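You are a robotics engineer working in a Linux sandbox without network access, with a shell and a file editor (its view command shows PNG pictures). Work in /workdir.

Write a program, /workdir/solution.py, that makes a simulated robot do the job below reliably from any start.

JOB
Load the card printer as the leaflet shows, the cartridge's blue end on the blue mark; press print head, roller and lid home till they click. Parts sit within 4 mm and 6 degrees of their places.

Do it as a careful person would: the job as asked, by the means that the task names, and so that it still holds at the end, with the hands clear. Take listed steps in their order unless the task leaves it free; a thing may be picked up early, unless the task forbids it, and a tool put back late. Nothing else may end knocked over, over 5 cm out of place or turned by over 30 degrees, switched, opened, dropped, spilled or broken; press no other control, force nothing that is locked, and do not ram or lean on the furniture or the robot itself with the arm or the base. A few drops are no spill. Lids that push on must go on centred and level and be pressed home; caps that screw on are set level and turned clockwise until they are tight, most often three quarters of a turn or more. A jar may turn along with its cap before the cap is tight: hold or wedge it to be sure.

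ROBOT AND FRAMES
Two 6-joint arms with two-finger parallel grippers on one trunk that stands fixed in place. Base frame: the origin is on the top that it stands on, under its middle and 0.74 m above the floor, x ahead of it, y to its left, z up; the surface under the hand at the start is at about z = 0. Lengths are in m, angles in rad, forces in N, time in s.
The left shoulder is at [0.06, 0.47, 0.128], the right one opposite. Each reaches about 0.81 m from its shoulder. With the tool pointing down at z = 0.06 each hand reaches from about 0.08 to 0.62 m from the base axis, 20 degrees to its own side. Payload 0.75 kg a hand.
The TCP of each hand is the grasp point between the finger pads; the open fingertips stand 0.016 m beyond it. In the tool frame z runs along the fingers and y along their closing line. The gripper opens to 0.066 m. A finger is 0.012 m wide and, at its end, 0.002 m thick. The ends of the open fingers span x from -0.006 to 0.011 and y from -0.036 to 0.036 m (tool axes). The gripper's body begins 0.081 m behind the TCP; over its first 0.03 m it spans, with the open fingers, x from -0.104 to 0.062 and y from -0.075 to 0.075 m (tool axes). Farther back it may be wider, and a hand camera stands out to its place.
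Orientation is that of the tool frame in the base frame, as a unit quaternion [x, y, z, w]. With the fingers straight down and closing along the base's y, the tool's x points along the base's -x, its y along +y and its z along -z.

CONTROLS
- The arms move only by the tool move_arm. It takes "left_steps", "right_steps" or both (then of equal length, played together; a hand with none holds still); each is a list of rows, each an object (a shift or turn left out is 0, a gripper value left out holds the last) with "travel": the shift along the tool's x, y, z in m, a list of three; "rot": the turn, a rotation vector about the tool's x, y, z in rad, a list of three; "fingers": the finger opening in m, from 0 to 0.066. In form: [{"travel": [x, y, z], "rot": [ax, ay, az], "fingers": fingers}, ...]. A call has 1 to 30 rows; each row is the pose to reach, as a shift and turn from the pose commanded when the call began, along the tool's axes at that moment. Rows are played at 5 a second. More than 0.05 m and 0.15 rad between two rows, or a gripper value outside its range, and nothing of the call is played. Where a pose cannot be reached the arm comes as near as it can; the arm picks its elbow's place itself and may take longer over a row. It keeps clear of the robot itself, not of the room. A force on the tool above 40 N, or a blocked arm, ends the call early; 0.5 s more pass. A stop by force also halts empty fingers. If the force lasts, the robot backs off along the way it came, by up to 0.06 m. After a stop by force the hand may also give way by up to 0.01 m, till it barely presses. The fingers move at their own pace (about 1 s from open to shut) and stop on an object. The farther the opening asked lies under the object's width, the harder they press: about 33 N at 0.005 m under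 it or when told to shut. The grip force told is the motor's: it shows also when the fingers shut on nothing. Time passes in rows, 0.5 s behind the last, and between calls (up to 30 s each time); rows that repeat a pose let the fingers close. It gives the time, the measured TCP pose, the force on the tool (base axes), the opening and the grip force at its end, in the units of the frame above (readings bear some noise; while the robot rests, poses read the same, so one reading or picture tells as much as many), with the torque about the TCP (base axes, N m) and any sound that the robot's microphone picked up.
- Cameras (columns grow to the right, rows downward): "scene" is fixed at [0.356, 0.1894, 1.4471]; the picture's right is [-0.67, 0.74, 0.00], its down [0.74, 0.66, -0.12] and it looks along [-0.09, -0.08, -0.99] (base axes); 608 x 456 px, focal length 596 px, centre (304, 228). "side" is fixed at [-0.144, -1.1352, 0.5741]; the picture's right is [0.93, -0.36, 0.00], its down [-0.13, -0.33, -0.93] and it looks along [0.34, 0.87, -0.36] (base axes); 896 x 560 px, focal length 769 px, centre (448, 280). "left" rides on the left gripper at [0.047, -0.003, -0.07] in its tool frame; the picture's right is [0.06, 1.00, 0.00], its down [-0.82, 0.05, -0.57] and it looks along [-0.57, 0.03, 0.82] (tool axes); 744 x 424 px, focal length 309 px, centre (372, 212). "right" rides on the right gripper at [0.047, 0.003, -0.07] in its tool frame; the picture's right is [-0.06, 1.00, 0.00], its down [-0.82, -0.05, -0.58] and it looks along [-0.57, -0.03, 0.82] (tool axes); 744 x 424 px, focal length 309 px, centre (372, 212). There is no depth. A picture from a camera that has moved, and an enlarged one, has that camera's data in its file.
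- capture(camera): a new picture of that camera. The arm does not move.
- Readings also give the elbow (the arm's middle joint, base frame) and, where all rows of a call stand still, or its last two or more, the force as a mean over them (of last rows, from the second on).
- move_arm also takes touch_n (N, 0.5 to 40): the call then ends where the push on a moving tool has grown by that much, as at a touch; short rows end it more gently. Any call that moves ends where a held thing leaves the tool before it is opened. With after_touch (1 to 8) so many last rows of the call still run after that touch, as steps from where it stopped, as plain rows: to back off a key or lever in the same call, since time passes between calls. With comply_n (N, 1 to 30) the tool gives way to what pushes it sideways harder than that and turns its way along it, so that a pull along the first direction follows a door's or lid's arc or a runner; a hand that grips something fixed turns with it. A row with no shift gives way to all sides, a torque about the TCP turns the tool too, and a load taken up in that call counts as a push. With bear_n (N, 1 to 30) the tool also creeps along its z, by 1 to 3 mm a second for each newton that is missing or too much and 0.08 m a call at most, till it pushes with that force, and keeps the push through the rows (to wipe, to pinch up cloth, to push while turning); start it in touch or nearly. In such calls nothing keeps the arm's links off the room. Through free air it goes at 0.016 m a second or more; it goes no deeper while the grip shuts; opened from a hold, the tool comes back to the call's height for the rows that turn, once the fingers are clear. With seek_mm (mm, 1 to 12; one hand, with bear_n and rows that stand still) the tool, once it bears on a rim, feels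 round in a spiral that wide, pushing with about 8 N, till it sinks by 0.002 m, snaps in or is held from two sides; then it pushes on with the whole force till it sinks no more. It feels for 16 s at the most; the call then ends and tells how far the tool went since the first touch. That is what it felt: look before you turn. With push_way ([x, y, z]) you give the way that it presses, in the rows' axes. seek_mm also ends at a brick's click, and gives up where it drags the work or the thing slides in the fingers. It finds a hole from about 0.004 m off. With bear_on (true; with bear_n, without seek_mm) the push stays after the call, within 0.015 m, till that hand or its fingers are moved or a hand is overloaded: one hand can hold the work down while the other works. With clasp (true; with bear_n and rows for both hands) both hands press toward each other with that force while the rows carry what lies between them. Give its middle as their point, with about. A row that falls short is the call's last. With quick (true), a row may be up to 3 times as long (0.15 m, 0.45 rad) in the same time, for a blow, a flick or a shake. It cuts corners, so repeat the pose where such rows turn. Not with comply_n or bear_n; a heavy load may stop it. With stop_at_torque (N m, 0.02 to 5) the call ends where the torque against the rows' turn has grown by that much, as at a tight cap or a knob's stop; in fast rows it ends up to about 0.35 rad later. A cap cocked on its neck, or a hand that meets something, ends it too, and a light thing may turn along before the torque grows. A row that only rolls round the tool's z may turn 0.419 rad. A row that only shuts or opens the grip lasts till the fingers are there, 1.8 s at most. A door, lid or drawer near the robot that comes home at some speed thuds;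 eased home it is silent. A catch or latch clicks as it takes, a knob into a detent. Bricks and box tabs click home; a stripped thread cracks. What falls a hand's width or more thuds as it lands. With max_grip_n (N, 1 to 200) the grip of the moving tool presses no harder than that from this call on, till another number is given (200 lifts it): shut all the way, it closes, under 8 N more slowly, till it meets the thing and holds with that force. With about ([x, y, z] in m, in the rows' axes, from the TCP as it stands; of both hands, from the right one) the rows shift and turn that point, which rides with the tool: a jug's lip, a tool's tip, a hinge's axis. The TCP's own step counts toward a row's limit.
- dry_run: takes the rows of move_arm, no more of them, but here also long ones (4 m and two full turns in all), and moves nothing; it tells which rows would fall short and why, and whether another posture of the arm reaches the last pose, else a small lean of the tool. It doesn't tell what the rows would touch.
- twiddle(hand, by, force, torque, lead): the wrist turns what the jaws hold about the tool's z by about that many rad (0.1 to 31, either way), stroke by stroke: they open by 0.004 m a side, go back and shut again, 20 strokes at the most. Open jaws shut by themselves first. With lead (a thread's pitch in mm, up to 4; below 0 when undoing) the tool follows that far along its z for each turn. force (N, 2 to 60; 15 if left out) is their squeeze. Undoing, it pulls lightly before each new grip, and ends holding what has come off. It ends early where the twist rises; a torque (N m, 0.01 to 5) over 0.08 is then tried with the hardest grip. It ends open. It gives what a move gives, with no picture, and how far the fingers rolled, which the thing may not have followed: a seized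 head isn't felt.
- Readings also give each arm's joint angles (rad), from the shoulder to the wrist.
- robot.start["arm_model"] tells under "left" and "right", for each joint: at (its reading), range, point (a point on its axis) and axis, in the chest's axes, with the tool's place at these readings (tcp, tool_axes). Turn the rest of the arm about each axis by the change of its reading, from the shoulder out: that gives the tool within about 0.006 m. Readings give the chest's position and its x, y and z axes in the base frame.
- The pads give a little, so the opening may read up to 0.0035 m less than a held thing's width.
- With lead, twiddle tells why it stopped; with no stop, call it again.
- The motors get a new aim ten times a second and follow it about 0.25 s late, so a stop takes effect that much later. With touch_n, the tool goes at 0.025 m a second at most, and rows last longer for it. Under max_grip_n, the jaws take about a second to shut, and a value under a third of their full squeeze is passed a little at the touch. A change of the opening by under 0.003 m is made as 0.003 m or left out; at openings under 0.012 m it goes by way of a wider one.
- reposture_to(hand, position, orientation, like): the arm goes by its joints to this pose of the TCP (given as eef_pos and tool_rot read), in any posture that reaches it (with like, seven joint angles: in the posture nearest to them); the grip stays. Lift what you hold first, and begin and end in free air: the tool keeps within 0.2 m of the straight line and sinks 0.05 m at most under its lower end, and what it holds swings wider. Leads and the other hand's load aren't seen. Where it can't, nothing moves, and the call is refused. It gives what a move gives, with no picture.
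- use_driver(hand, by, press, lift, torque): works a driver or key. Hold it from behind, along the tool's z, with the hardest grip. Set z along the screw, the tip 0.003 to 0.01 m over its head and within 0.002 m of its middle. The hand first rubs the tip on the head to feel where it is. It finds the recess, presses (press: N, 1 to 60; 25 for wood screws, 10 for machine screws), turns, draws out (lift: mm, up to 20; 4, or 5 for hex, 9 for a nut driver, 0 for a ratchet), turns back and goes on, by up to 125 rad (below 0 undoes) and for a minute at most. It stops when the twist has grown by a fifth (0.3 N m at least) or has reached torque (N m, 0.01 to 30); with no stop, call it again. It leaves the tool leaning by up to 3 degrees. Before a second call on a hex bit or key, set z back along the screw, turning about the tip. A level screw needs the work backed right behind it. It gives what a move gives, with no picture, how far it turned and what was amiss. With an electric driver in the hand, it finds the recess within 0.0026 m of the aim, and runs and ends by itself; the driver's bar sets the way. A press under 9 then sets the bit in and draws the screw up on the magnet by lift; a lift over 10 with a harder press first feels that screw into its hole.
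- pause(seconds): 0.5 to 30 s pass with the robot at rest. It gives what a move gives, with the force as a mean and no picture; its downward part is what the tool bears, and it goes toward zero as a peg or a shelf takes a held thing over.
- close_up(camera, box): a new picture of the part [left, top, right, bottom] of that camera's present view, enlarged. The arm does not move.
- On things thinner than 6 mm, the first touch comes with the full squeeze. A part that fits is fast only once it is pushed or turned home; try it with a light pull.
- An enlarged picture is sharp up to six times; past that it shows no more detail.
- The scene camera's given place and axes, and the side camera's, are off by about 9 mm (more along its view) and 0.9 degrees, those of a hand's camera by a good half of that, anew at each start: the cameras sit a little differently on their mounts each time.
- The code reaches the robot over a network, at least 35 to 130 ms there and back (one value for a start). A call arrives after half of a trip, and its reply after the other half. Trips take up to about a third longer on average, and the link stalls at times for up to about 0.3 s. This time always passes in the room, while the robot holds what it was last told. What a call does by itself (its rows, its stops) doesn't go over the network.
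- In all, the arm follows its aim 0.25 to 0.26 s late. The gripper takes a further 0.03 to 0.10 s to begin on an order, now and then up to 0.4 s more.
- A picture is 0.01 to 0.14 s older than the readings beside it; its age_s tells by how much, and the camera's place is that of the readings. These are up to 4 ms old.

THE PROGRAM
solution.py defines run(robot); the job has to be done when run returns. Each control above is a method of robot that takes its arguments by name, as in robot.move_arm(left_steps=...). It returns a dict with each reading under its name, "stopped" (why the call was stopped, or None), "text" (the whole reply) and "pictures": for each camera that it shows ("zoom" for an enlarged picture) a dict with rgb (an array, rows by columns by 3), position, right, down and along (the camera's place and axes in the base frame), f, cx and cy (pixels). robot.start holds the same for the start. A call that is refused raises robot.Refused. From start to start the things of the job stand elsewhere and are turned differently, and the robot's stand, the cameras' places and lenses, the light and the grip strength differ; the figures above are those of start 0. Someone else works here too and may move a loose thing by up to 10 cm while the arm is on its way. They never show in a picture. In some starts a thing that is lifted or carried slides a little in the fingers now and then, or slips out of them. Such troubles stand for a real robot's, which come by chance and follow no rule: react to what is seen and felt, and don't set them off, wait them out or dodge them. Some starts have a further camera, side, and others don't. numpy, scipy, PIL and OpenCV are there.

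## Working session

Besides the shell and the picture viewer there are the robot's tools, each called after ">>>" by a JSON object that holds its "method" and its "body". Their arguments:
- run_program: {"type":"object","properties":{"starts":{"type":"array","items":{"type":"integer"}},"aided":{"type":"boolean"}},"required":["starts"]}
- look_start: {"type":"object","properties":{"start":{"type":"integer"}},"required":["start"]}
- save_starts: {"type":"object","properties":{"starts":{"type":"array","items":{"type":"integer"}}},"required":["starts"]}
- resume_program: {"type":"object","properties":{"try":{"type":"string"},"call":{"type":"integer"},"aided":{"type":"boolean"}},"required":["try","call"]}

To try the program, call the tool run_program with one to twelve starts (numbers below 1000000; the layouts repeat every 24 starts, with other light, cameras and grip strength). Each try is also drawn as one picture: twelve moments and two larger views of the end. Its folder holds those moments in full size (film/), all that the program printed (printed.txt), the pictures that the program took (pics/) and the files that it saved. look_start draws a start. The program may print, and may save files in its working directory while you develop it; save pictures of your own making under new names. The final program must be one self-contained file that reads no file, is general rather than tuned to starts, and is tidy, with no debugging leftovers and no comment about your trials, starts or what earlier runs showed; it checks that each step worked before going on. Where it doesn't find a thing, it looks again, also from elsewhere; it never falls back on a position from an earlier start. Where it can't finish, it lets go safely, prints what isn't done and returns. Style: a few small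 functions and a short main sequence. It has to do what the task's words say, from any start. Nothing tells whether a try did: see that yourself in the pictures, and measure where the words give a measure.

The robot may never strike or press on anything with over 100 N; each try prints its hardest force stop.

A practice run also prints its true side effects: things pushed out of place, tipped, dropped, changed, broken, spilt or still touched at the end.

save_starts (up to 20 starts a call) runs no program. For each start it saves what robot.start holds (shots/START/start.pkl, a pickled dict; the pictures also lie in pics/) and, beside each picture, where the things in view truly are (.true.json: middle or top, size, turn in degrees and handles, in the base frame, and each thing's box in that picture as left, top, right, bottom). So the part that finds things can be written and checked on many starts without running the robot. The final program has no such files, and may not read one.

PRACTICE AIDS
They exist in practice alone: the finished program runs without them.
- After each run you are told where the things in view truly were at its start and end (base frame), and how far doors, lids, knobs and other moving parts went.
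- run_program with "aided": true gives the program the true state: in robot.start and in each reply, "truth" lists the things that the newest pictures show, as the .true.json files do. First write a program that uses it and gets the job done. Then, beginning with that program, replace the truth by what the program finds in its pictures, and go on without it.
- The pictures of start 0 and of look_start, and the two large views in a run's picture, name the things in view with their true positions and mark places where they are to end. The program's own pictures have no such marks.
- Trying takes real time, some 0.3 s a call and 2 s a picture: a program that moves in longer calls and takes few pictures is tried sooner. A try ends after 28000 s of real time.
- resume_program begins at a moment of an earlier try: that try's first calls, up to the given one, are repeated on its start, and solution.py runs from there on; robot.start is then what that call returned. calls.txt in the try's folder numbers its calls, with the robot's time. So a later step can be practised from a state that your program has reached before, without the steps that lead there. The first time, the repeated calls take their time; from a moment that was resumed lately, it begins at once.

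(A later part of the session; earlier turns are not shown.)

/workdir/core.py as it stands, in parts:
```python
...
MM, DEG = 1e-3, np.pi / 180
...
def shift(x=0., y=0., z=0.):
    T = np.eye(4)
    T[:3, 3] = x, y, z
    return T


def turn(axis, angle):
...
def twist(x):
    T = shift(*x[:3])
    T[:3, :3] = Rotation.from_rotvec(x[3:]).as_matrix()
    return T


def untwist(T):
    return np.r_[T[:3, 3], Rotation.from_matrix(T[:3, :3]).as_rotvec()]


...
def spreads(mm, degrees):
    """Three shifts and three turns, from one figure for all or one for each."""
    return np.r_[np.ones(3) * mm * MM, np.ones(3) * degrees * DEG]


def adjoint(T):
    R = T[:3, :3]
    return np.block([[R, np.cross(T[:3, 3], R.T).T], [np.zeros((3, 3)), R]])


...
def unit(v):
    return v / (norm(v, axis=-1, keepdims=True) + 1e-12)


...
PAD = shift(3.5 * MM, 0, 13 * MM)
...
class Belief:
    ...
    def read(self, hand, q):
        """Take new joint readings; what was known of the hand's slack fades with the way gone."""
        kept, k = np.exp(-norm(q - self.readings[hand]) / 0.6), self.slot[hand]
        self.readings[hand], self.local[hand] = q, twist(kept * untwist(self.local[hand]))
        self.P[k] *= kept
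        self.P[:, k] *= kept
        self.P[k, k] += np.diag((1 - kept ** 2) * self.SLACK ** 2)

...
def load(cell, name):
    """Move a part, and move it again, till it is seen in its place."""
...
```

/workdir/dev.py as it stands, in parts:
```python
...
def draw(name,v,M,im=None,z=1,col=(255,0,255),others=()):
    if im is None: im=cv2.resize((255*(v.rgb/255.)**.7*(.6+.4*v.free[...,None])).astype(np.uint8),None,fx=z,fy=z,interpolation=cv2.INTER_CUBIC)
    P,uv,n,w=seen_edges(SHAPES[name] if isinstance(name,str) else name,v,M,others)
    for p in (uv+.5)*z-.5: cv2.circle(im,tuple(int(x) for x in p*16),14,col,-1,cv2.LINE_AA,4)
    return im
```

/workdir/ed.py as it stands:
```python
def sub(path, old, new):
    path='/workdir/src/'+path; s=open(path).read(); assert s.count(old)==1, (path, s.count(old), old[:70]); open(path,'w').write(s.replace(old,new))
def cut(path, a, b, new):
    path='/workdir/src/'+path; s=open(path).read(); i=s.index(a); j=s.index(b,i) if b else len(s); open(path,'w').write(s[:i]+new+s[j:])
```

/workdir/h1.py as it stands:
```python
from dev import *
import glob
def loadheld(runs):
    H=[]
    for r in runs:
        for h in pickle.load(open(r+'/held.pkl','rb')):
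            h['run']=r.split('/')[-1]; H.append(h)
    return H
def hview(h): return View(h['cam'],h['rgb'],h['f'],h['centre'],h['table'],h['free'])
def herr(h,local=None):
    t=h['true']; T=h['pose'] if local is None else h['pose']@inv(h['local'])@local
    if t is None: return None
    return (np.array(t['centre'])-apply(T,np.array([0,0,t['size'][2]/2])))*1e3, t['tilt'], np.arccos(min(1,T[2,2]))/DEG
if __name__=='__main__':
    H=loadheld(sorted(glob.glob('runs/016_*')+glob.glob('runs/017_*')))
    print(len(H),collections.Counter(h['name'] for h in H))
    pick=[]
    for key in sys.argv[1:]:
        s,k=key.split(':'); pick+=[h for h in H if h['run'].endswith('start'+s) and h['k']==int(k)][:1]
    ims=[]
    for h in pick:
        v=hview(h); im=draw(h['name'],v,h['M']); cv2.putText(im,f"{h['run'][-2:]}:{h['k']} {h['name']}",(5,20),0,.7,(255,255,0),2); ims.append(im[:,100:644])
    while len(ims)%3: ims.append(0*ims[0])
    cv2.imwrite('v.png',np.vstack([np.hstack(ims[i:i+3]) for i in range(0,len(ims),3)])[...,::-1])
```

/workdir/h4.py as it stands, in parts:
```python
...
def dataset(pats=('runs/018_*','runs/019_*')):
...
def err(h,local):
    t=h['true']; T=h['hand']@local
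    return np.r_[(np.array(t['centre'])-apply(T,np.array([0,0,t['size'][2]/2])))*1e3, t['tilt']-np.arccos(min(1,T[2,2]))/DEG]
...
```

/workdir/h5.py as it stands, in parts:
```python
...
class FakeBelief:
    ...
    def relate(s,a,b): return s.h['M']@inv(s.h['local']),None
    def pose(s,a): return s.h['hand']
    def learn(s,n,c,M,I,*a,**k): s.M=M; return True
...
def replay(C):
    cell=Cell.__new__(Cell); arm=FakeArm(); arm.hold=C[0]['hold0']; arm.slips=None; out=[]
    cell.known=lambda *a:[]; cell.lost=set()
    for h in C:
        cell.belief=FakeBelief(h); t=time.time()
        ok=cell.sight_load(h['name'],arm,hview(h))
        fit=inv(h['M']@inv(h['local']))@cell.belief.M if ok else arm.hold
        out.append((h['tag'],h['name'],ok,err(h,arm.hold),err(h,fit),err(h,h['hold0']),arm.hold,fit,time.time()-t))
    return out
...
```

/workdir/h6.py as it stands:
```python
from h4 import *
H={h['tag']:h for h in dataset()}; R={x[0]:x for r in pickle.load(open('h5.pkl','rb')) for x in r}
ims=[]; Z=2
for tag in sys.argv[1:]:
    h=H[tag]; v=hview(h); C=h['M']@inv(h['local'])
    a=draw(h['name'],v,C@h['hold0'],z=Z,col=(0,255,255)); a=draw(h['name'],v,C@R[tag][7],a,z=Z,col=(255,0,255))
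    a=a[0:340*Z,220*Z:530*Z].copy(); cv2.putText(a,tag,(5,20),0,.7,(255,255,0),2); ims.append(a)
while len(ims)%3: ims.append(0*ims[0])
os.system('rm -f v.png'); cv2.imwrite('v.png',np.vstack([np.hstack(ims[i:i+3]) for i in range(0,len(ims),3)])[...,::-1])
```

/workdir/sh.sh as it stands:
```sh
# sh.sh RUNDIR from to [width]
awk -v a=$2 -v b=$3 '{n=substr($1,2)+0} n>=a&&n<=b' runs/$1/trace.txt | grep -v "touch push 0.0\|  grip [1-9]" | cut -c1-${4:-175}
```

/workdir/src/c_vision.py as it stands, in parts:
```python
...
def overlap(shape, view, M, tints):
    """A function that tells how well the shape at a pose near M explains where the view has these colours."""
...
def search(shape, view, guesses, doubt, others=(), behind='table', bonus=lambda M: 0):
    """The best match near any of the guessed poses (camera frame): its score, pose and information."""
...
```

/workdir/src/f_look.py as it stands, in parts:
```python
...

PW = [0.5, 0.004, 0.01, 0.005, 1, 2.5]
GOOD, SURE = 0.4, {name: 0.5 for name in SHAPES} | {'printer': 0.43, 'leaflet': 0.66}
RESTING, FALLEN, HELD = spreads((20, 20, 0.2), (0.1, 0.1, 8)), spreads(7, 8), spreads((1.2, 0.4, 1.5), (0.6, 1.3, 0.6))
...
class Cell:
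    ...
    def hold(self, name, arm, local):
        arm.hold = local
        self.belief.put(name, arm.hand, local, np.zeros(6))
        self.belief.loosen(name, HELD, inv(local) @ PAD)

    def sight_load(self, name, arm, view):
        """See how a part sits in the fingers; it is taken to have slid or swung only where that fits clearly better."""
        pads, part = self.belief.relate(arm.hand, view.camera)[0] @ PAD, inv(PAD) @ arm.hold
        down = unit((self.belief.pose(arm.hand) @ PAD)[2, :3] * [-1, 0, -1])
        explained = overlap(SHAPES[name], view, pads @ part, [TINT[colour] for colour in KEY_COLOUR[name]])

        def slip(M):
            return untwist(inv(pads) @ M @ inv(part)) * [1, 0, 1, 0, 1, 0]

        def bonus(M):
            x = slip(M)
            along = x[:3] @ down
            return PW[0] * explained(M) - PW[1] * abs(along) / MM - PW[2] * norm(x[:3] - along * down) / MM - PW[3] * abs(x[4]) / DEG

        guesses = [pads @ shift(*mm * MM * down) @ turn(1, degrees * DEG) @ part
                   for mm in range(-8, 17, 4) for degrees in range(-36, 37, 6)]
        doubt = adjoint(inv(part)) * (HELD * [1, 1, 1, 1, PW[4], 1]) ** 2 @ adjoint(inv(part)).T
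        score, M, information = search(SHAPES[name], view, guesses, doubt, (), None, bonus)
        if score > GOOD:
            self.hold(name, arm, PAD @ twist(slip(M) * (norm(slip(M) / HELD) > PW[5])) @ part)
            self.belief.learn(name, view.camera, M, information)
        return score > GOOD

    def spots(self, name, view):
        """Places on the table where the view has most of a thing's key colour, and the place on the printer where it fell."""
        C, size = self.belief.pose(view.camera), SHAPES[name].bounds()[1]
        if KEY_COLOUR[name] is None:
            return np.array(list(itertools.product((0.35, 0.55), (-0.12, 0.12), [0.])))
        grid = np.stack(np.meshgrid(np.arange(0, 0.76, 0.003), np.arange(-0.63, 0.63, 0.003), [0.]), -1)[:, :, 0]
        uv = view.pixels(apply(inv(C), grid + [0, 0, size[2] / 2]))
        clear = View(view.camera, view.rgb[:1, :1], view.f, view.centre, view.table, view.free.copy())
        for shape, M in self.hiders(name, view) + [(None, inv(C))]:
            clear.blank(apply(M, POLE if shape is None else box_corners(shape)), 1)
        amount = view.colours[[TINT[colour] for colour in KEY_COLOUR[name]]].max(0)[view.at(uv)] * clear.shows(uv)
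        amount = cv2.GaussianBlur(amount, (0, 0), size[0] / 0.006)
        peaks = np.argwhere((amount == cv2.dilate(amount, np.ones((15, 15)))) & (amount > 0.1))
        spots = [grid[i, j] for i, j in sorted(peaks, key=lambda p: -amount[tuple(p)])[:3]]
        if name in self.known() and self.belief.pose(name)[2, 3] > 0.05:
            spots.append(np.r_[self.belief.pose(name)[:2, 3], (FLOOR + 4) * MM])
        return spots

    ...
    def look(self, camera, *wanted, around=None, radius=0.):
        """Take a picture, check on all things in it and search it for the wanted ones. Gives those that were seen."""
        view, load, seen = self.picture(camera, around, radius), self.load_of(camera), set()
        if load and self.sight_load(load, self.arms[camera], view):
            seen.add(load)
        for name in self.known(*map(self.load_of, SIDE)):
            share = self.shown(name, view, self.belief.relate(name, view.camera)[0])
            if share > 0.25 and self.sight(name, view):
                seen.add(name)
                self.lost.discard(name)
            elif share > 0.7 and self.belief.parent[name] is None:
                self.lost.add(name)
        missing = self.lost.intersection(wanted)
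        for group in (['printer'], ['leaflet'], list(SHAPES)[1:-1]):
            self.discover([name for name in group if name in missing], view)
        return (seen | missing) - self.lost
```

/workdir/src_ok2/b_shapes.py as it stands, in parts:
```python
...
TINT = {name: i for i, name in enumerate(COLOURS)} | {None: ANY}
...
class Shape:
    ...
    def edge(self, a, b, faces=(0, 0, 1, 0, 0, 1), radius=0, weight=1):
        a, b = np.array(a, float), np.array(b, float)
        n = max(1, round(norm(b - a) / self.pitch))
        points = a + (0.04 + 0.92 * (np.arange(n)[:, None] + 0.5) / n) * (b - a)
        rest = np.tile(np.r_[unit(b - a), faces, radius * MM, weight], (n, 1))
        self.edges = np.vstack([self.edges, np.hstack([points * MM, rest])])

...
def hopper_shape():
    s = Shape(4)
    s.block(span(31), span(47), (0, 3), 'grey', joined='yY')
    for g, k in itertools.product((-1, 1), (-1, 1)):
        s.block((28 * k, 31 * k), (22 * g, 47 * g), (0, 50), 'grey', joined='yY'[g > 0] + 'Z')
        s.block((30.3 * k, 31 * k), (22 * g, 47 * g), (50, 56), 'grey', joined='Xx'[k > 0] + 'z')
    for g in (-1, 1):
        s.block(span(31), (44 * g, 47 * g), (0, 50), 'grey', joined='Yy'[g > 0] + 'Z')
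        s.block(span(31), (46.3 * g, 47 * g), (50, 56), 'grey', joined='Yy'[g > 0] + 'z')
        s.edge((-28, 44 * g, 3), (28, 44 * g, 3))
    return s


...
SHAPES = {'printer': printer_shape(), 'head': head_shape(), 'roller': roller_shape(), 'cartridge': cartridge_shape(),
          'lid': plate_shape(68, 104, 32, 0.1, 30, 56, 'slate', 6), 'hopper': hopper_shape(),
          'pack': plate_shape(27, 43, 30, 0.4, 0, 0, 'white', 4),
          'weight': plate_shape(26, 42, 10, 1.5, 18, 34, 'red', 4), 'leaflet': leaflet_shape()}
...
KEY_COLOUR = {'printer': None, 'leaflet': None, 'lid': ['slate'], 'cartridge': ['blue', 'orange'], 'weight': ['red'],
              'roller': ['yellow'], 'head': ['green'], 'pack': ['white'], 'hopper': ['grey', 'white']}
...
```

```bash
cd /workdir; cat > h8.py <<'E'
from h4 import *
from multiprocessing import Pool
A=np.arange(-8,19,1.); X=np.arange(-3,3.1,1.5); P=np.array([-40,-32,-24,-16,-8,0,8,16,24,32,40.])
def table(h):
    v=hview(h); n=h['name']; pads=h['M']@inv(h['local'])@PAD; part=inv(PAD)@h['hold0']
    down=unit((h['hand']@PAD)[2,:3]*[-1,0,-1]); side=np.cross(down,[0,1,0])
    f=overlap(SHAPES[n],v,pads@part,[TINT[c] for c in KEY_COLOUR[n]])
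    S=np.array([[[f(pads@shift(*MM*(a*down+x*side))@turn(1,p*DEG)@part) if (x==0 or p==0) else 0 for p in P] for x in X] for a in A])
    return h['tag'],n,'xyz'[np.argmax(abs(h['tool'][:3,1]))],err(h,h['hold0']),S,h['first']
if __name__=='__main__':
    cv2.setNumThreads(1)
    H=[h for h in dataset() if h['true'] is not None and h['name'] in ('head','roller')]
    with Pool(2) as p: R=p.map(table,H)
    pickle.dump(R,open('h8.pkl','wb'))
E
export OMP_NUM_THREADS=1; time python3 h8.py; cat > h9.py <<'E'
from h8 import *
R=pickle.load(open('h8.pkl','rb')); line=''
for tag,n,ax,e,S,first in R:
    s=S[:,2,5]; a=A[s.argmax()]; i,j,k=np.unravel_index(S.argmax(),S.shape)
    if first: print(line); line=f'{tag} {n[0]}{ax}'
    line+=f' [{-e[2]:.0f},{e[3]:.0f}] {s[8]*100:.0f}>{s.max()*100:.0f}@{a:.0f}'+(f'>>{S.max()*100:.0f}@{A[i]:.0f},{X[j]:.0f},{P[k]:.0f}' if S.max()>s.max()+.05 else '')
print(line)
E
python3 h9.py | cut -c1-210
```

```text
1:8 hz [-1,2] 84>85@1 [-1,2] 85>87@2 [-1,2] 83>85@1
1:13 hy [-0,1] 81>93@-1 [5,1] 85>91@4 [5,0] 84>92@4
1:19 hx [-0,-0] 85>85@0 [-1,0] 76>77@2 [-2,0] 87>88@2 [-1,0] 83>83@1 [-1,0] 70>70@0 [-3,-4] 82>85@3 [-3,-3] 82>84@3 [-2,-4] 77>77@1 [-3,-6] 80>80@0 [-2,-6] 75>78@4 [-2,-6] 74>76@3 [-2,-6] 80>80@0 [-2,-6] 49>49@
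1:35 ry [1,-1] 96>97@-1 [1,-0] 92>94@-1 [1,0] 93>93@0
1:40 ry [12,-38] 32>77@8>>92@7,0,32 [6,-13] 34>41@18>>62@17,0,40 [5,-12] 34>41@18>>62@17,0,40
1:46 ry [1,0] 94>95@-1 [3,2] 76>81@3>>87@-1,-2,0 [3,-1] 76>80@2 [3,2] 76>79@2 [3,-2] 75>77@2 [3,-2] 74>75@1>>81@3,0,8
2:8 hy [-0,-0] 65>68@-3 [1,1] 90>90@0 [1,-0] 88>88@0
2:14 hx [-0,-1] 89>89@0 [-1,1] 70>70@0 [-1,-0] 75>75@0 [-1,0] 78>78@0 [-1,0] 77>77@0 [-0,-1] 70>70@0 [-1,-1] 68>68@0 [-0,-2] 63>63@0
2:25 ry [-0,0] 88>95@-2 [-1,-0] 88>93@-2 [-1,-0] 90>96@-2
2:30 ry [-0,-0] 91>91@0 [1,-0] 77>78@1 [1,-0] 77>78@1
2:36 ry [0,-0] 76>76@0 [-1,-0] 73>74@-2 [0,-0] 69>71@-2>>76@8,0,16 [-0,-0] 63>65@-2>>73@8,0,16 [0,0] 63>65@-2>>72@2,0,8 [0,-0] 59>61@-2>>72@10,0,16
0:8 hy [1,17] 30>31@-1>>59@-8,0,16 [-2,17] 25>26@-5>>65@-7,0,24 [-2,18] 26>28@-5>>63@-7,0,24
0:13 hy [-1,17] 58>59@1>>88@0,0,-40 [2,15] 80>85@-4 [2,14] 80>85@-4>>91@5,0,32
0:19 hx [-1,-0] 82>83@-1 [-0,0] 59>59@0 [-1,1] 50>50@-1 [-0,0] 48>48@-1 [-1,0] 47>47@-1
0:27 ry [-0,-0] 57>57@0 [0,0] 96>96@0 [-0,-0] 97>97@0
0:32 ry [-0,-0] 89>91@-1 [-1,0] 84>85@1 [-0,0] 85>85@1
0:38 ry [-0,-0] 95>95@1 [-0,0] 85>85@0 [1,0] 82>82@0 [1,-0] 83>83@0 [0,-0] 82>82@0 [1,-1] 79>79@-1
10:8 hz [-1,0] 63>63@0 [0,1] 89>92@1 [-0,1] 88>90@1
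10:13 hy [0,1] 72>93@-2 [6,-0] 72>93@9 [6,-2] 73>93@8
10:19 hx [4,0] 82>86@5
10:23 hy [-0,0] 80>84@-1 [-0,-1] 71>76@-4 [-0,-0] 73>79@-4
10:33 hx [-1,-1] 87>88@1
10:38 hx [0,-1] 56>59@2 [4,1] 60>69@7 [4,0] 48>52@6 [4,0] 48>52@6 [4,0] 46>49@6
10:46 ry [-0,0] 92>92@0 [-0,-1] 95>95@0 [-1,-0] 94>94@0
10:52 ry [-1,-0] 87>95@-3 [-2,-0] 81>87@-3 [-1,-0] 79>85@-2 [-1,-0] 79>86@-3 [-1,-0] 80>87@-3 [-0,-0] 79>86@-3 [-0,-0] 78>85@-4
11:8 hy [-4,1] 81>85@-5 [2,-1] 84>89@1 [2,0] 81>87@2
11:14 hx [-0,-1] 83>86@-1 [-0,1] 78>78@0 [-1,1] 65>65@-1 [-1,0] 75>76@-1 [-1,1] 64>65@-1
11:22 ry [0,-0] 93>96@-1 [-1,-0] 93>96@-1 [-1,0] 94>97@-1
11:27 ry [-1,1] 79>92@-1 [4,-4] 71>72@18 [3,-3] 72>72@18
11:33 ry [-1,-1] 91>91@-1 [-0,0] 84>84@0 [0,0] 80>81@-2 [-0,0] 79>80@-2 [0,0] 78>78@-1
3:8 hy [1,-1] 93>95@-1 [-2,1] 78>85@-1 [-1,0] 78>85@-1
3:14 hx [0,0] 89>89@0 [0,-0] 77>77@1 [-0,-0] 65>65@0 [1,-1] 61>61@0 [-0,0] 49>49@0 [0,-1] 89>89@0 [-1,-1] 81>81@0 [-1,-1] 66>67@-8 [-0,-0] 63>64@-8 [0,-1] 89>89@0 [0,-1] 84>84@0 [-1,-1] 65>65@-8 [0,-1] 59>59@0 
3:31 ry [-1,-0] 79>91@-1 [-0,1] 73>78@4 [0,-0] 73>77@3>>83@-1,2,0
3:37 ry [-1,-1] 88>94@-2 [-1,-0] 82>88@-3 [-0,-0] 81>86@-3 [-1,-0] 79>86@-3 [-0,-0] 75>82@-4
4:8 hz [-2,2] 71>75@3 [-4,1] 75>79@2 [-5,1] 75>78@2
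4:13 hy [-1,0] 74>89@-2 [-0,1] 66>73@4 [1,1] 73>80@8
4:19 hx [-1,-0] 89>89@0 [-0,0] 66>69@6 [-0,0] 55>58@7 [-0,0] 46>47@5 [-1,0] 43>43@1
4:27 ry [-2,-0] 84>89@-3 [-0,0] 85>91@-3 [-1,0] 89>95@-2
4:32 ry [-2,-0] 55>64@-5 [1,0] 77>82@1 [1,0] 76>79@1
4:38 ry [-2,-0] 84>92@-2 [-1,1] 69>74@-2 [-1,0] 73>79@-2 [-0,1] 74>80@-2 [-0,1] 74>79@-2
5:8 hz [-2,-0] 87>88@-1 [6,-0] 84>88@3 [5,0] 85>87@3
5:13 hy [1,17] 66>67@-1>>90@-2,0,-32 [7,14] 78>78@0>>91@3,0,-16 [7,14] 79>79@0>>91@10,0,40
5:19 hx [-0,-0] 84>84@0 [-1,0] 74>76@3 [-2,1] 72>75@3 [1,-0] 72>74@3 [0,-1] 65>66@3
5:27 ry [-1,0] 69>73@-1 [2,-4] 82>82@0 [2,-4] 87>87@0
5:32 ry [1,-0] 83>93@-1 [-1,-0] 73>76@3 [-1,-0] 71>74@2
5:39 ry [-1,1] 78>89@-2 [0,-0] 62>68@5 [-0,0] 59>65@6
5:46 ry [-1,-0] 61>72@-3 [1,-3] 78>78@0 [1,-3] 79>80@-1
5:51 ry [-0,-1] 89>92@-1 [0,-0] 81>83@1 [0,-0] 81>83@1
5:57 ry [6,0] 78>97@6 [13,-0] 57>85@12 [13,0] 56>82@12 [12,0] 56>82@12 [13,0] 54>80@12
6:8 hz [-1,0] 81>81@0 [-2,1] 89>89@0 [-2,0] 89>89@0
6:13 hy [-0,1] 85>94@-1 [1,0] 90>92@1 [1,1] 88>91@1
6:19 hx [-0,-1] 87>87@0 [-1,0] 81>81@2 [-0,1] 81>83@2 [-0,1] 84>85@2 [-0,1] 79>79@1 [-0,-0] 76>76@0
6:28 ry [0,0] 68>69@-1 [0,1] 69>71@-1 [1,0] 76>77@-1
6:33 ry [-3,1] 53>67@-6>>76@-5,-2,0 [4,-1] 62>71@2>>80@1,-3,0 [4,1] 63>70@2>>80@1,-3,0
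6:39 ry [1,-0] 80>80@0 [-0,-0] 82>82@0 [1,-0] 89>89@-1 [0,1] 90>90@0 [0,0] 88>88@-1
7:8 hz [-1,2] 79>79@-1 [-2,2] 80>80@0 [-2,1] 81>81@0
7:13 hy [-1,1] 78>90@-1 [1,-0] 62>65@4 [2,-0] 62>64@3
7:19 hx [-0,-0] 88>88@0 [-0,0] 72>72@0 [-1,-0] 58>58@0 [-0,-0] 51>51@0 [-0,0] 52>52@0 [-1,-0] 45>45@0
7:43 ry [2,1] 72>73@2>>82@1,-2,0 [2,0] 71>81@1 [2,0] 71>79@1
7:49 ry [0,-1] 93>94@-1 [-0,0] 84>86@-1 [0,0] 82>82@0 [0,0] 82>82@0 [1,-0] 84>85@-1 [0,-0] 82>84@-1
8:8 hz [-1,1] 73>77@-6>>82@-7,-3,0 [-2,1] 41>44@-5 [-3,1] 39>42@-4
8:13 hy [-0,0] 88>94@-2 [1,0] 89>89@0 [1,-0] 88>88@0
8:19 hy [-1,-0] 73>77@-4 [2,7] 88>89@2 [3,6] 87>88@-2 [2,6] 81>87@-8 [2,7] 71>75@-8 [3,1] 74>75@-1 [3,-0] 56>58@-7 [2,0] 68>68@-1 [2,1] 73>75@-2 [2,0] 60>64@-5
8:32 ry [-1,-1] 93>95@-1 [1,-1] 90>90@-1 [0,-1] 79>79@0
8:37 ry [-1,0] 54>59@-2 [-0,0] 88>88@0 [5,1] 47>88@6
8:43 ry [-0,0] 91>94@-1 [6,1] 72>83@4 [6,1] 73>84@5 [6,1] 72>83@5 [6,1] 70>82@5
9:8 hy [-0,0] 78>84@-3 [-1,-0] 78>84@-5>>91@-3,0,-16 [-2,-0] 78>85@-5>>90@-3,0,-16
9:13 hy [-3,0] 58>82@-3 [2,0] 75>91@7 [1,0] 75>92@7
9:19 hx [1,0] 90>90@0 [-0,0] 77>78@1 [0,0] 61>62@1 [0,0] 56>56@1 [0,1] 50>51@1
9:27 ry [-1,-0] 83>91@-4 [1,-3] 81>85@-3 [0,-3] 81>85@-2
9:32 ry [-1,-0] 82>87@-1 [1,1] 77>82@2 [1,1] 77>81@2
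9:38 ry [-1,1] 89>95@-3 [-2,-0] 80>86@-3 [-1,0] 79>84@-3 [-1,-0] 80>85@-3 [-0,-0] 77>81@-3 [-1,0] 79>81@-3 [4,1] 76>81@3 [3,1] 76>81@2 [3,1] 76>81@2
real	1m1.073s
user	1m54.919s
sys	0m1.127s
```

```bash
cd /workdir; python3 - <<'E'
import glob,re
for f in sorted(glob.glob('runs/01[89]_*/trace.txt')):
    L=open(f).read().split('\n'); on=False
    for l in L:
        if 'SET_DOWN' in l: on=True; o=[]; e=None
        if on and 'ERR' in l: e=re.search(r'H:(\w+?)!?\d.*ERR \((\S+) (\S+) (\S+)\)',l)
        if on and 'touch push' in l: m=re.search(r'lag \(\S+ \S+ (\S+).*F \(\S+ \S+ (\S+)\)',l); o.append(m.group(1)+'/'+m.group(2))
        if on and 'LET_GO' in l: on=False; print(f[14:16].strip('/'),e.group(1),'z%s'%e.group(4),' '.join(o),end=' | ')
    print()
E
```

```text
1 hea z-3 -1.2/2 1.8/5 4.8/9 | 1 hea z-2 1.0/3 0.4/2 3.5/6 | 1 rol z-1 -0.2/4 0.4/3 2.4/10 | 1 rol z-2 0.5/3 1.5/11 5.3/21 | 1 pac z-0 0.3/1 -0.8/1 2.2/6 | 1 wei z1 -0.1/1 -0.8/2 0.8/4 | 
2 hea z-1 -0.8/2 0.2/5 3.9/9 | 2 rol z1 0.1/2 0.2/2 2.5/4 | 2 rol z-0 0.3/2 1.5/2 2.3/6 | 2 pac z-0 1.2/1 0.2/1 1.7/7 | 2 wei z2 -0.3/2 0.6/1 0.8/2 | 
0 hea z1 -0.7/2 -0.0/2 0.5/4 | 0 hea z3 0.1/2 -0.6/1 1.7/4 | 0 rol z0 0.2/2 0.3/2 2.1/5 | 0 rol z-0 -1.0/0 0.0/2 2.4/6 | 0 pac z-1 -0.2/2 0.4/1 2.8/7 | 0 wei z1 -0.6/0 0.2/1 1.8/4 | 
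10 hea z-1 0.9/2 0.3/2 3.0/7 | 10 hea z2 -2.6/2 -2.0/2 -0.1/4 | 10 hea z1 -1.6/0 -0.4/2 2.5/5 | 10 rol z1 0.8/3 -0.3/2 1.8/4 | 10 lid z-1 -2.9/-1 -0.6/2 2.6/3 | 10 pac z0 1.5/0 0.9/1 3.5/5 | 10 wei z1 -0.3/2 0.6/1 1.1/3 | 
11 hea z1 1.1/2 0.4/2 2.8/5 | 11 rol z-0 -0.8/2 1.8/3 2.8/4 | 11 rol z-1 -4.4/2 -0.1/7 3.9/9 | 11 pac z-1 1.6/2 0.8/0 2.8/5 | 11 wei z1 0.7/2 0.6/1 1.1/4 | 
3 hea z-0 -0.1/2 0.2/2 2.0/8 | 3 rol z-0 -0.2/2 -0.4/3 2.1/7 | 3 lid z0 1.5/1 2.0/2 2.6/2 | 3 pac z-0 1.4/0 2.0/1 2.6/3 | 3 pac z-0 0.5/2 -0.1/1 2.4/6 | 3 wei z2 -0.3/2 -0.5/2 0.9/2 | 
4 hea z3 0.4/3 -0.5/3 -0.8/3 | 4 hea z1 0.8/2 1.0/2 3.2/5 | 4 rol z-1 0.6/2 -0.2/2 3.4/7 | 4 rol z0 0.1/3 0.2/2 2.2/5 | 4 pac z-0 -0.7/2 0.0/0 2.8/7 | 4 wei z1 0.7/1 1.0/1 1.7/3 | 
5 hea z-3 0.9/1 1.7/5 5.2/9 | 5 hea z-8 3.6/7 | 5 rol z-2 -1.9/2 -0.1/4 3.7/11 | 5 rol z14 -0.8/-4 -1.6/3 -0.8/2 | 5 rol z16 1.6/-5 1.1/2 2.1/2 | 5 rol z-1 -1.3/2 -0.7/1 3.0/8 | 5 rol z-1 -0.5/2 -0.6/3 3.1/6 | 5 pac z1 1.3/1 0.7/1 1.8/4 | 5 pac z-0 -1.9/0 -1.5/2 2.4/8 | 5 pac z0 2.5/1 1.6/1 2.8/3 | 5 wei z2 -2.6/-1 0.9/1 0.8/1 | 
6 hea z2 0.9/2 0.2/3 3.8/8 | 6 hea z10 0.1/3 -0.0/2 0.1/3 | 6 rol z-1 -0.8/4 -0.1/3 2.8/10 | 6 rol z-3 -0.4/3 1.3/5 5.1/8 | 6 pac z-0 -0.6/1 -0.6/2 2.1/5 | 6 wei z1 0.3/2 -1.4/0 0.5/3 | 
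7 hea z-2 -2.2/2 0.9/8 3.5/13 | 7 hea z7 -0.2/1 -0.2/2 -1.1/2 | 7 rol z-1 -0.6/3 0.2/3 2.9/7 | 7 pac z-1 1.8/1 2.1/1 2.8/7 | 7 wei z1 -0.2/0 -0.3/1 1.5/5 | 
8 hea z2 -0.6/3 -0.7/3 0.6/8 | 8 hea z-2 -0.5/2 0.0/3 3.3/14 | 8 rol z-1 -0.6/2 -0.7/6 2.1/13 | 8 rol z0 -0.2/2 0.8/3 2.3/5 | 8 pac z-1 -0.4/1 -1.0/1 2.4/5 | 8 wei z1 -0.2/1 -0.2/1 0.8/3 | 
9 hea z2 -2.8/2 -0.3/2 -0.2/3 | 9 hea z10 -1.0/1 0.5/2 1.8/2 | 9 rol z-1 -1.0/3 -1.4/2 2.0/8 | 9 rol z-1 -1.2/2 -1.0/4 2.8/9 | 9 pac z0 -1.0/1 -0.6/1 1.3/6 | 9 wei z2 1.1/1 -1.1/2 0.7/3 | 
```

```bash
cd /workdir; export OMP_NUM_THREADS=1; for p in "[.5,.004,.01,.005,1,2.5]" "[0,.008,.01,.008,1,2.5]" "[.2,.008,.015,.01,1,2.5]" ; do echo $p; PW=$p python3 h5.py pack weight lid cartridge hopper; done
```

```text
[.5,.004,.01,.005,1,2.5]
5:84 hop 0/0 -1/0 -1/-2 6/0(1/-1) 6/1(1/0) 5/1(1/0)
bad 3 of 431 unseen 2 rms [1.01 0.49] median [0.64 0.32] blind [2.51 2.1 ] t 0.37865900384854273
[0,.008,.01,.008,1,2.5]
11:61 hop 0/0 0/1 -1/0 -1/1 5/2(4/3)
5:84 hop 0/0 -1/0 -1/0 6/0(1/-1) 6/1(1/0) 5/1(1/0)
bad 4 of 431 unseen 2 rms [1.03 0.47] median [0.63 0.32] blind [2.51 2.1 ] t 0.37986315817954647
[.2,.008,.015,.01,1,2.5]
11:61 hop 0/0 0/1 -1/0 -1/1 5/2(4/3)
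5:84 hop 0/0 -1/0 -1/0 6/0(1/-1) 6/1(1/0) 5/1(1/0)
bad 4 of 431 unseen 2 rms [1.03 0.46] median [0.63 0.31] blind [2.51 2.1 ] t 0.36756643231119746
```

```bash
cd /workdir; export OMP_NUM_THREADS=1; sed -i 's/\[0:340\*Z,220\*Z:530\*Z\]/[0:424*Z,int(os.environ.get("X0",220))*Z:(744-int(os.environ.get("X0",220)))*Z]/; s/Z=2/Z=int(os.environ.get("Z",2))/' h6.py; Z=1 X0=60 python3 h6.py 5:84 5:86 5:87 11:63 11:64 11:65; ./sh.sh 019_start5 355 380
```

```text
[355]   grip 0 -> 2.3 19.2N
[356] INSERT
[357]  look84 right H:hop49/3 pac!1/3  inhand (-1.1 0.0 -0.5 0.1 -0.4 -0.0) ERR (0 0 -0) tilt 0/0
[359]  look85 right H:hop59/3  inhand (-1.0 0.1 -0.6 -0.1 -0.2 -0.1) off (-1.3 -2.8 59.4 -0.7 -0.1 0.0) true (-2 -2 58) -90 1 ERR (0 1 -1) tilt 1/1
[361]  look86 right H:hop63/6  inhand (0.4 0.0 -0.1 -0.1 -2.7 -0.0) off (1.0 2.0 27.0 0.2 2.2 -0.1) true (0 2 26) -90 0 ERR (-1 1 -1) tilt 0/2
[362]   settle (0.0 0.2 0.5 0.1 0.1 0.0) 1 calls
[363]  look87 right H:hop61/0  inhand (-1.3 0.1 5.6 -0.2 -0.6 -0.0) off (-0.5 0.1 8.6 -0.2 -2.0 0.2) true (-2 0 14) -90 2 ERR (0 1 6) tilt 2/2
[366]   settle (-0.4 -0.1 -0.6 -0.2 0.0 0.1) 3 calls
[367]  look88 right H:hop65/0  inhand (-1.3 0.1 5.6 -0.2 -0.6 -0.0) off (-0.4 -0.2 13.2 -0.2 0.0 0.2) true (0 0 19) -90 1 ERR (1 1 6) tilt 1/0
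[367]   line_up -> None off (-0.4 -0.2 13.2 -0.2 0.0 0.2)
[369]  look89 right H:hop66/0  inhand (-1.3 0.1 5.4 -0.1 -0.8 -0.0) off (0.8 -0.3 0.4 0.1 0.0 0.2) true (1 0 5) -90 1 ERR (1 1 5) tilt 1/0
[369]   sinks_to -> True off (0.8 -0.3 0.4 0.1 0.0 0.2)
[369] LET_GO
[373]  look90 right hop65/1 
[373] SEATED hopper t=771.4
[373] PLAN pack left 54  lean 0>0 (0.26 0.34) > (0.17 -0.00) t=771.4
[378]  look91 left pac79/0 wei83/7 
[378] PICK_UP
[380]  look92 left pac74/0 wei81/5 
```

View /workdir/v.png

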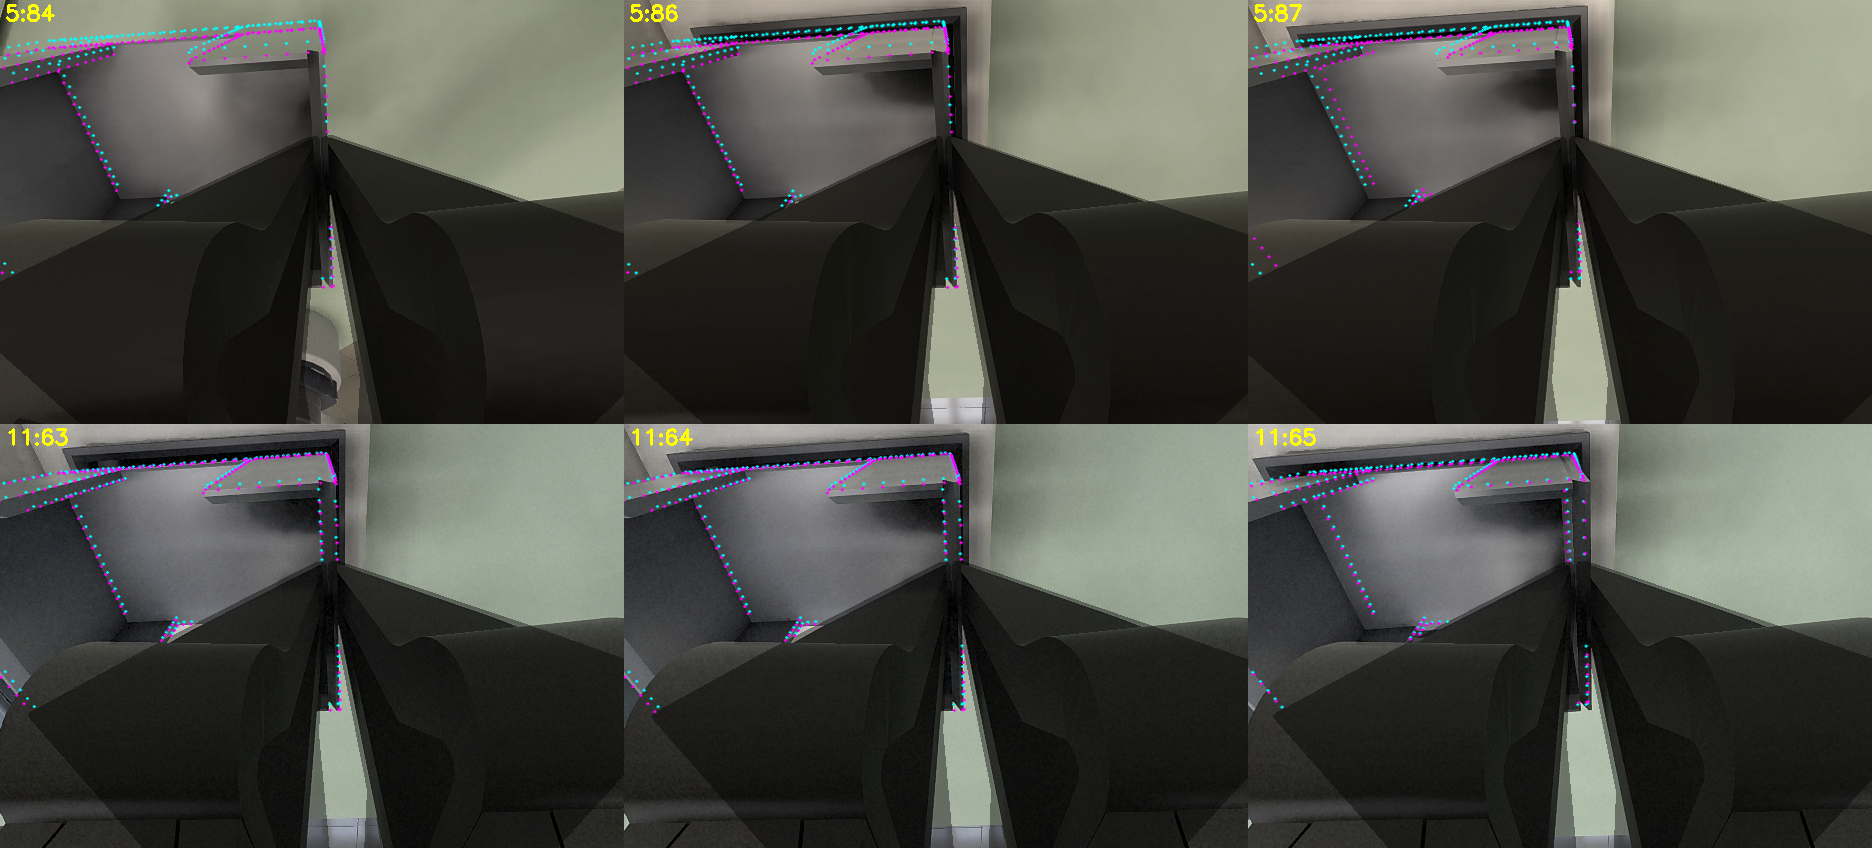

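```bash
cd /workdir; python3 - <<'E'
from ed import *
sub('f_look.py',"PW = [0.5, 0.004, 0.01, 0.005, 1, 2.5]\n","")
cut('f_look.py','    def sight_load(','    def spots(','''    def sight_load(self, name, arm, view):
        """See how a part sits in the fingers; it is taken to have slid or swung only where that fits clearly better."""
        shape, part = SHAPES[name], inv(PAD) @ arm.hold
        pads = self.belief.relate(arm.hand, view.camera)[0] @ PAD
        down = MM * unit((self.belief.pose(arm.hand) @ PAD)[2, :3] * [-1, 0, -1])
        if name in SMALL:
            explained = overlap(shape, view, pads @ part, [TINT[colour] for colour in KEY_COLOUR[name]])
            mm = max(range(-12, 17), key=lambda mm: explained(pads @ shift(*mm * down) @ part) - 0.02 * (mm != 0) - 0.005 * abs(mm))
            return self.hold(name, arm, PAD @ shift(*mm * down) @ part)

        def slip(M):
            return untwist(inv(pads) @ M @ inv(part)) * [1, 0, 1, 0, 1, 0]

        guesses = [pads @ shift(*mm * down) @ turn(1, degrees * DEG) @ part
                   for mm in range(-8, 17, 4) for degrees in range(-36, 37, 6)]
        doubt = adjoint(inv(part)) * HELD ** 2 @ adjoint(inv(part)).T
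        score, M, information = search(shape, view, guesses, doubt, (), None, lambda M: -0.008 * norm(slip(M) / spreads(1, 1)))
        if score > GOOD:
            self.hold(name, arm, PAD @ twist(slip(M) * (norm(slip(M) / HELD) > 2.5)) @ part)
            self.belief.learn(name, view.camera, M, information)

''')
sub('f_look.py','''        if load and self.sight_load(load, self.arms[camera], view):
            seen.add(load)
''','''        if load:
            self.sight_load(load, self.arms[camera], view)
''')
sub('b_shapes.py',"POLE =","SMALL = 'head', 'roller'\nPOLE =")
s=open('h5.py').read()
s=s.replace("ok=cell.sight_load(h['name'],arm,hview(h))","cell.sight_load(h['name'],arm,hview(h)); ok=hasattr(cell.belief,'M')")
open('h5.py','w').write(s)
E
export OMP_NUM_THREADS=1; python3 h5.py head roller | tr -d '!'; python3 h5.py pack weight lid cartridge hopper
```

```text
1:13 hea -1/1 -5/1(-5/1) -5/0(-5/0)
1:19 hea 0/0 1/0 2/0 1/0 1/0 3/-4 3/-3 2/-4 3/-6(3/-6) 2/-6(2/-6) 2/-6(2/-6) 2/-6(2/-6) 2/-6(2/-6)
1:40 rol -4/-38(-12/-38) -3/-13(-6/-13) -2/-12(-5/-12)
0:8 hea -1/17(-1/17) 2/17(2/17) 2/18(2/18)
0:13 hea 1/17(1/17) -6/15(-2/15) -6/14(-2/14)
10:13 hea -2/1 -6/0(-6/0) -6/-2(-6/-2)
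4:8 hea 4/2 6/1(4/1) 7/1(5/1)
5:13 hea -1/17(-1/17) -7/14(-7/14) -7/14(-7/14)
8:19 hea -2/0 -5/7(-2/7) -6/6(-3/6) -11/6(-2/6) -14/7(-2/7) -10/1(-3/1) -10/0(-3/0) -9/0(-2/0) -9/1(-2/1) -9/0(-2/0)
9:27 rol -3/0 -5/-3(-1/-3) -4/-3(0/-3)
bad 34 of 297 unseen 297 rms [2.43 3.95] median [0.91 0.45] blind [2.56 3.95] t 0.0708883169925574
2:64 hop 1/0! -1/0 -1/-1 -1/0 0/-5(0/0) 0/-5(0/0)
0:66 hop 0/0 -2/1 0/-7(-1/0) 0/-7(0/0) -3/-3
11:61 hop 0/0 0/1 -1/0 -1/1 5/2(4/3)
5:84 hop 0/0 -1/0 -1/0 6/0(1/-1) 6/1(1/0) 5/1(1/0)
7:79 hop 0/-1 -1/0 0/0 0/-6(0/-1) 0/6(1/1) 5/6(3/1)
bad 11 of 431 unseen 2 rms [1.06 0.91] median [0.62 0.33] blind [2.51 2.1 ] t 0.299020666533999
```

```bash
cd /workdir; export OMP_NUM_THREADS=1; sed -i 's/range(-12, 17), key/range(17), key/; s/- 0.005 \* abs(mm))/- 0.005 * mm)/; s/-0.008 \* norm(slip(M) \/ spreads(1, 1))/-0.009 * abs(slip(M) \/ spreads(1, 1)).sum()/' src/f_look.py; python3 h5.py head roller | tr -d '!'; python3 h5.py pack weight lid cartridge hopper; cat > h10.py <<'E'
from h4 import *
H={h['tag']:h for h in dataset()}; R={x[0]:x for r in pickle.load(open('h5.pkl','rb')) for x in r}
ims=[]
for tag in sys.argv[1:]:
    h=H[tag]; v=hview(h); C=h['M']@inv(h['local']); Z=3
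    a=draw(h['name'],v,C@R[tag][7],z=Z,col=(255,0,255)); ims.append(a[:230*Z,:430*Z] if tag[0]!='-' else a)
os.system('rm -f v.png'); cv2.imwrite('v.png',np.vstack(ims)[...,::-1])
E
python3 h10.py 11:62 5:85
```

```text
1:19 hea 0/0 1/0 2/0 1/0 1/0 3/-4 3/-3 2/-4 3/-6(3/-6) 2/-6(2/-6) 2/-6(2/-6) 2/-6(2/-6) 2/-6(2/-6)
1:40 rol -4/-38(-12/-38) -3/-13(-6/-13) -2/-12(-5/-12)
0:8 hea -1/17(-1/17) 2/17(2/17) 2/18(2/18)
0:13 hea 1/17(1/17) -2/15(-2/15) -2/14(-2/14)
3:31 rol 1/0 4/1(0/1) 4/0
4:8 hea 4/2 6/1(4/1) 7/1(5/1)
4:13 hea 1/0 4/1(0/1) 3/1
5:13 hea -1/17(-1/17) -7/14(-7/14) -7/14(-7/14)
5:39 rol 1/1 4/0 4/0(0/0)
8:19 hea 1/0 -2/7(-2/7) -3/6(-3/6) -2/6(-2/6) -2/7(-2/7) -3/1 -3/0 -2/0 -2/1 -2/0
9:13 hea 3/0 4/0(-2/0) 5/0(-1/0)
bad 28 of 297 unseen 297 rms [1.66 3.95] median [0.81 0.45] blind [2.56 3.95] t 0.0670776134388214
10:89 hop -1/0 -12/1(-13/1) -10/-1(-13/-1) -6/-1(-13/-1) -5/0(-13/-1)
11:61 hop 0/0 0/1 -1/0 -1/1 5/2(4/3)
5:84 hop 0/0 -1/0 -1/0 6/0(1/-1) 6/1(1/0) 5/1(1/0)
bad 8 of 431 unseen 2 rms [1.33 0.47] median [0.63 0.31] blind [2.51 2.1 ] t 0.3202310825445259
```

View /workdir/v.png

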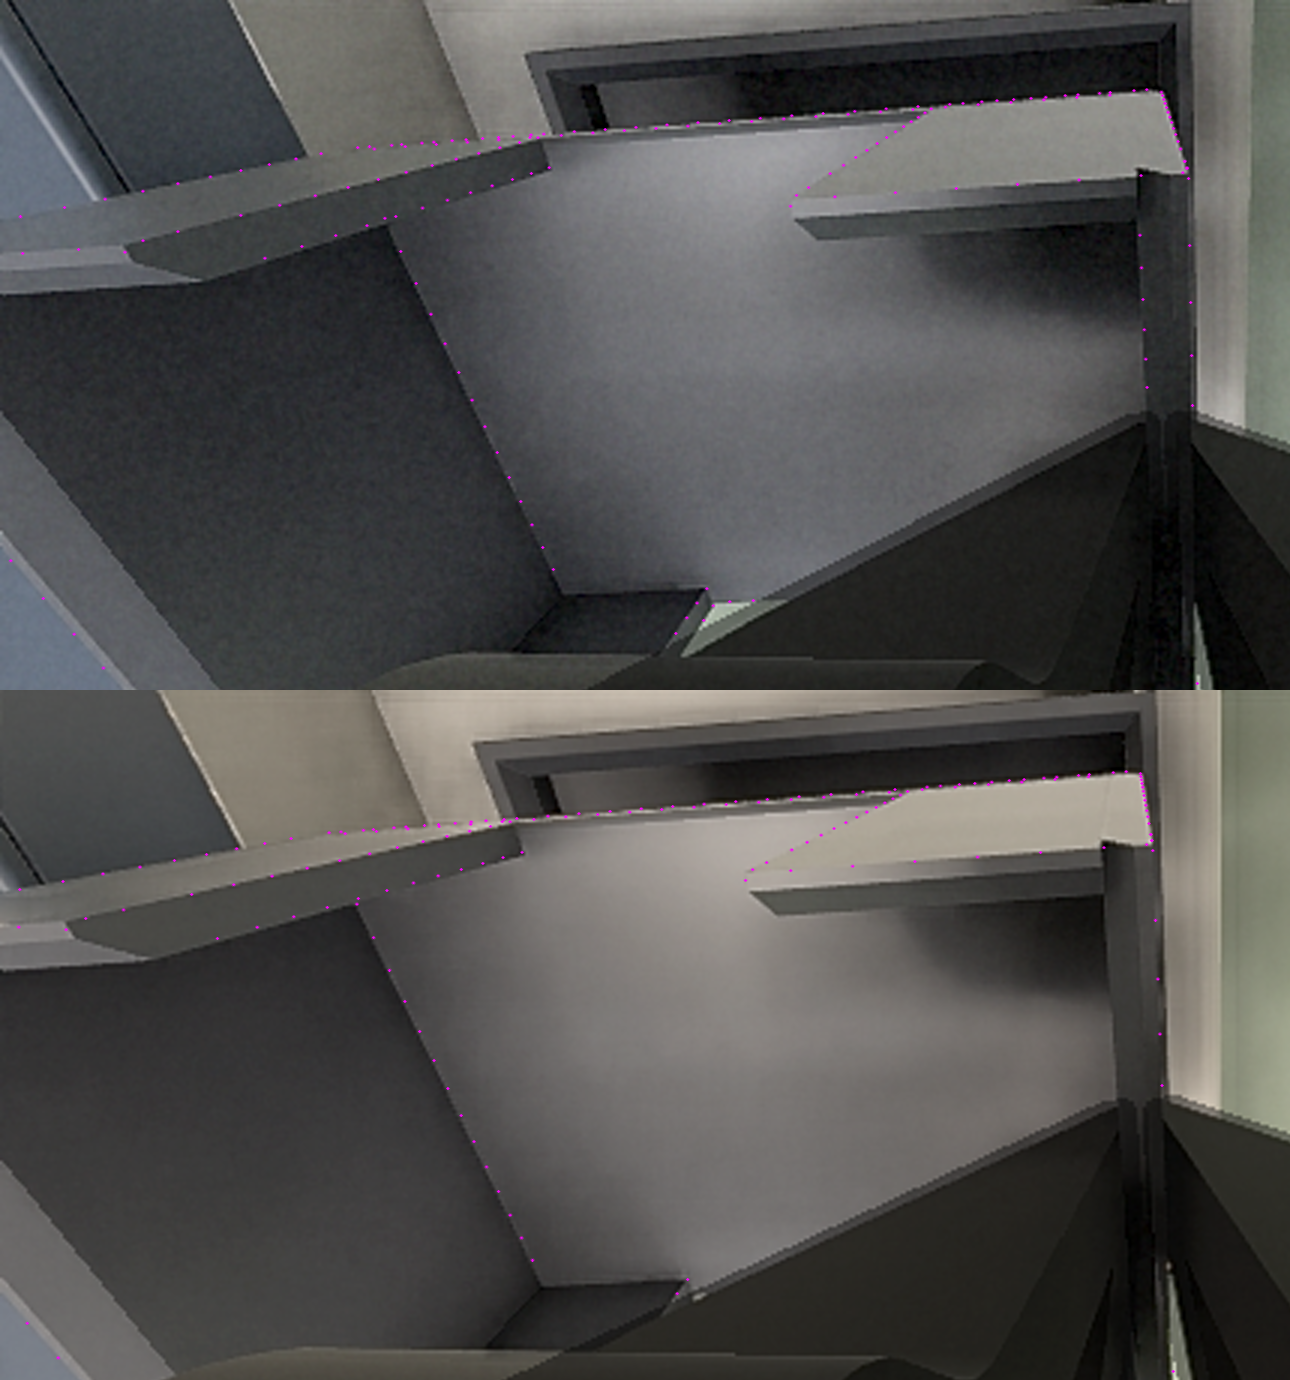

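```bash
cd /workdir; export OMP_NUM_THREADS=1; python3 - <<'E'
from ed import *
sub('b_shapes.py',"""joined='Xx'[k > 0] + 'z')
""","""joined='Xx'[k > 0] + 'z')
        s.edge((28 * k, 22 * g, 50), (28 * k, 44 * g, 50))
""")
sub('b_shapes.py',"""        s.edge((-28, 44 * g, 3), (28, 44 * g, 3))
""","""        for z in (3, 50):
            s.edge((-28, 44 * g, z), (28, 44 * g, z))
""")
sub('f_look.py',"lambda M: -0.009 * abs(slip(M) / spreads(1, 1)).sum())","lambda M: -abs(slip(M)) @ spreads(5e3, 30))")
E
python3 - <<'E'
import numpy as np
print(np.r_[5e3*1e-3, 30*np.pi/180]*[1e-3,np.pi/180])
E
sed -i 's/-abs(slip(M)) @ spreads(5e3, 30))/-0.01 * abs(slip(M) \/ spreads(2, 1.1)).sum())/' src/f_look.py; python3 h5.py pack weight lid cartridge hopper; python3 h10.py 11:62 5:87
```

```text
[0.005      0.00913852]
11:61 hop 0/0 0/1 -1/0 -1/1 5/2(4/3)
bad 1 of 431 unseen 5 rms [0.94 0.49] median [0.62 0.33] blind [2.51 2.1 ] t 0.3273222479632172
```

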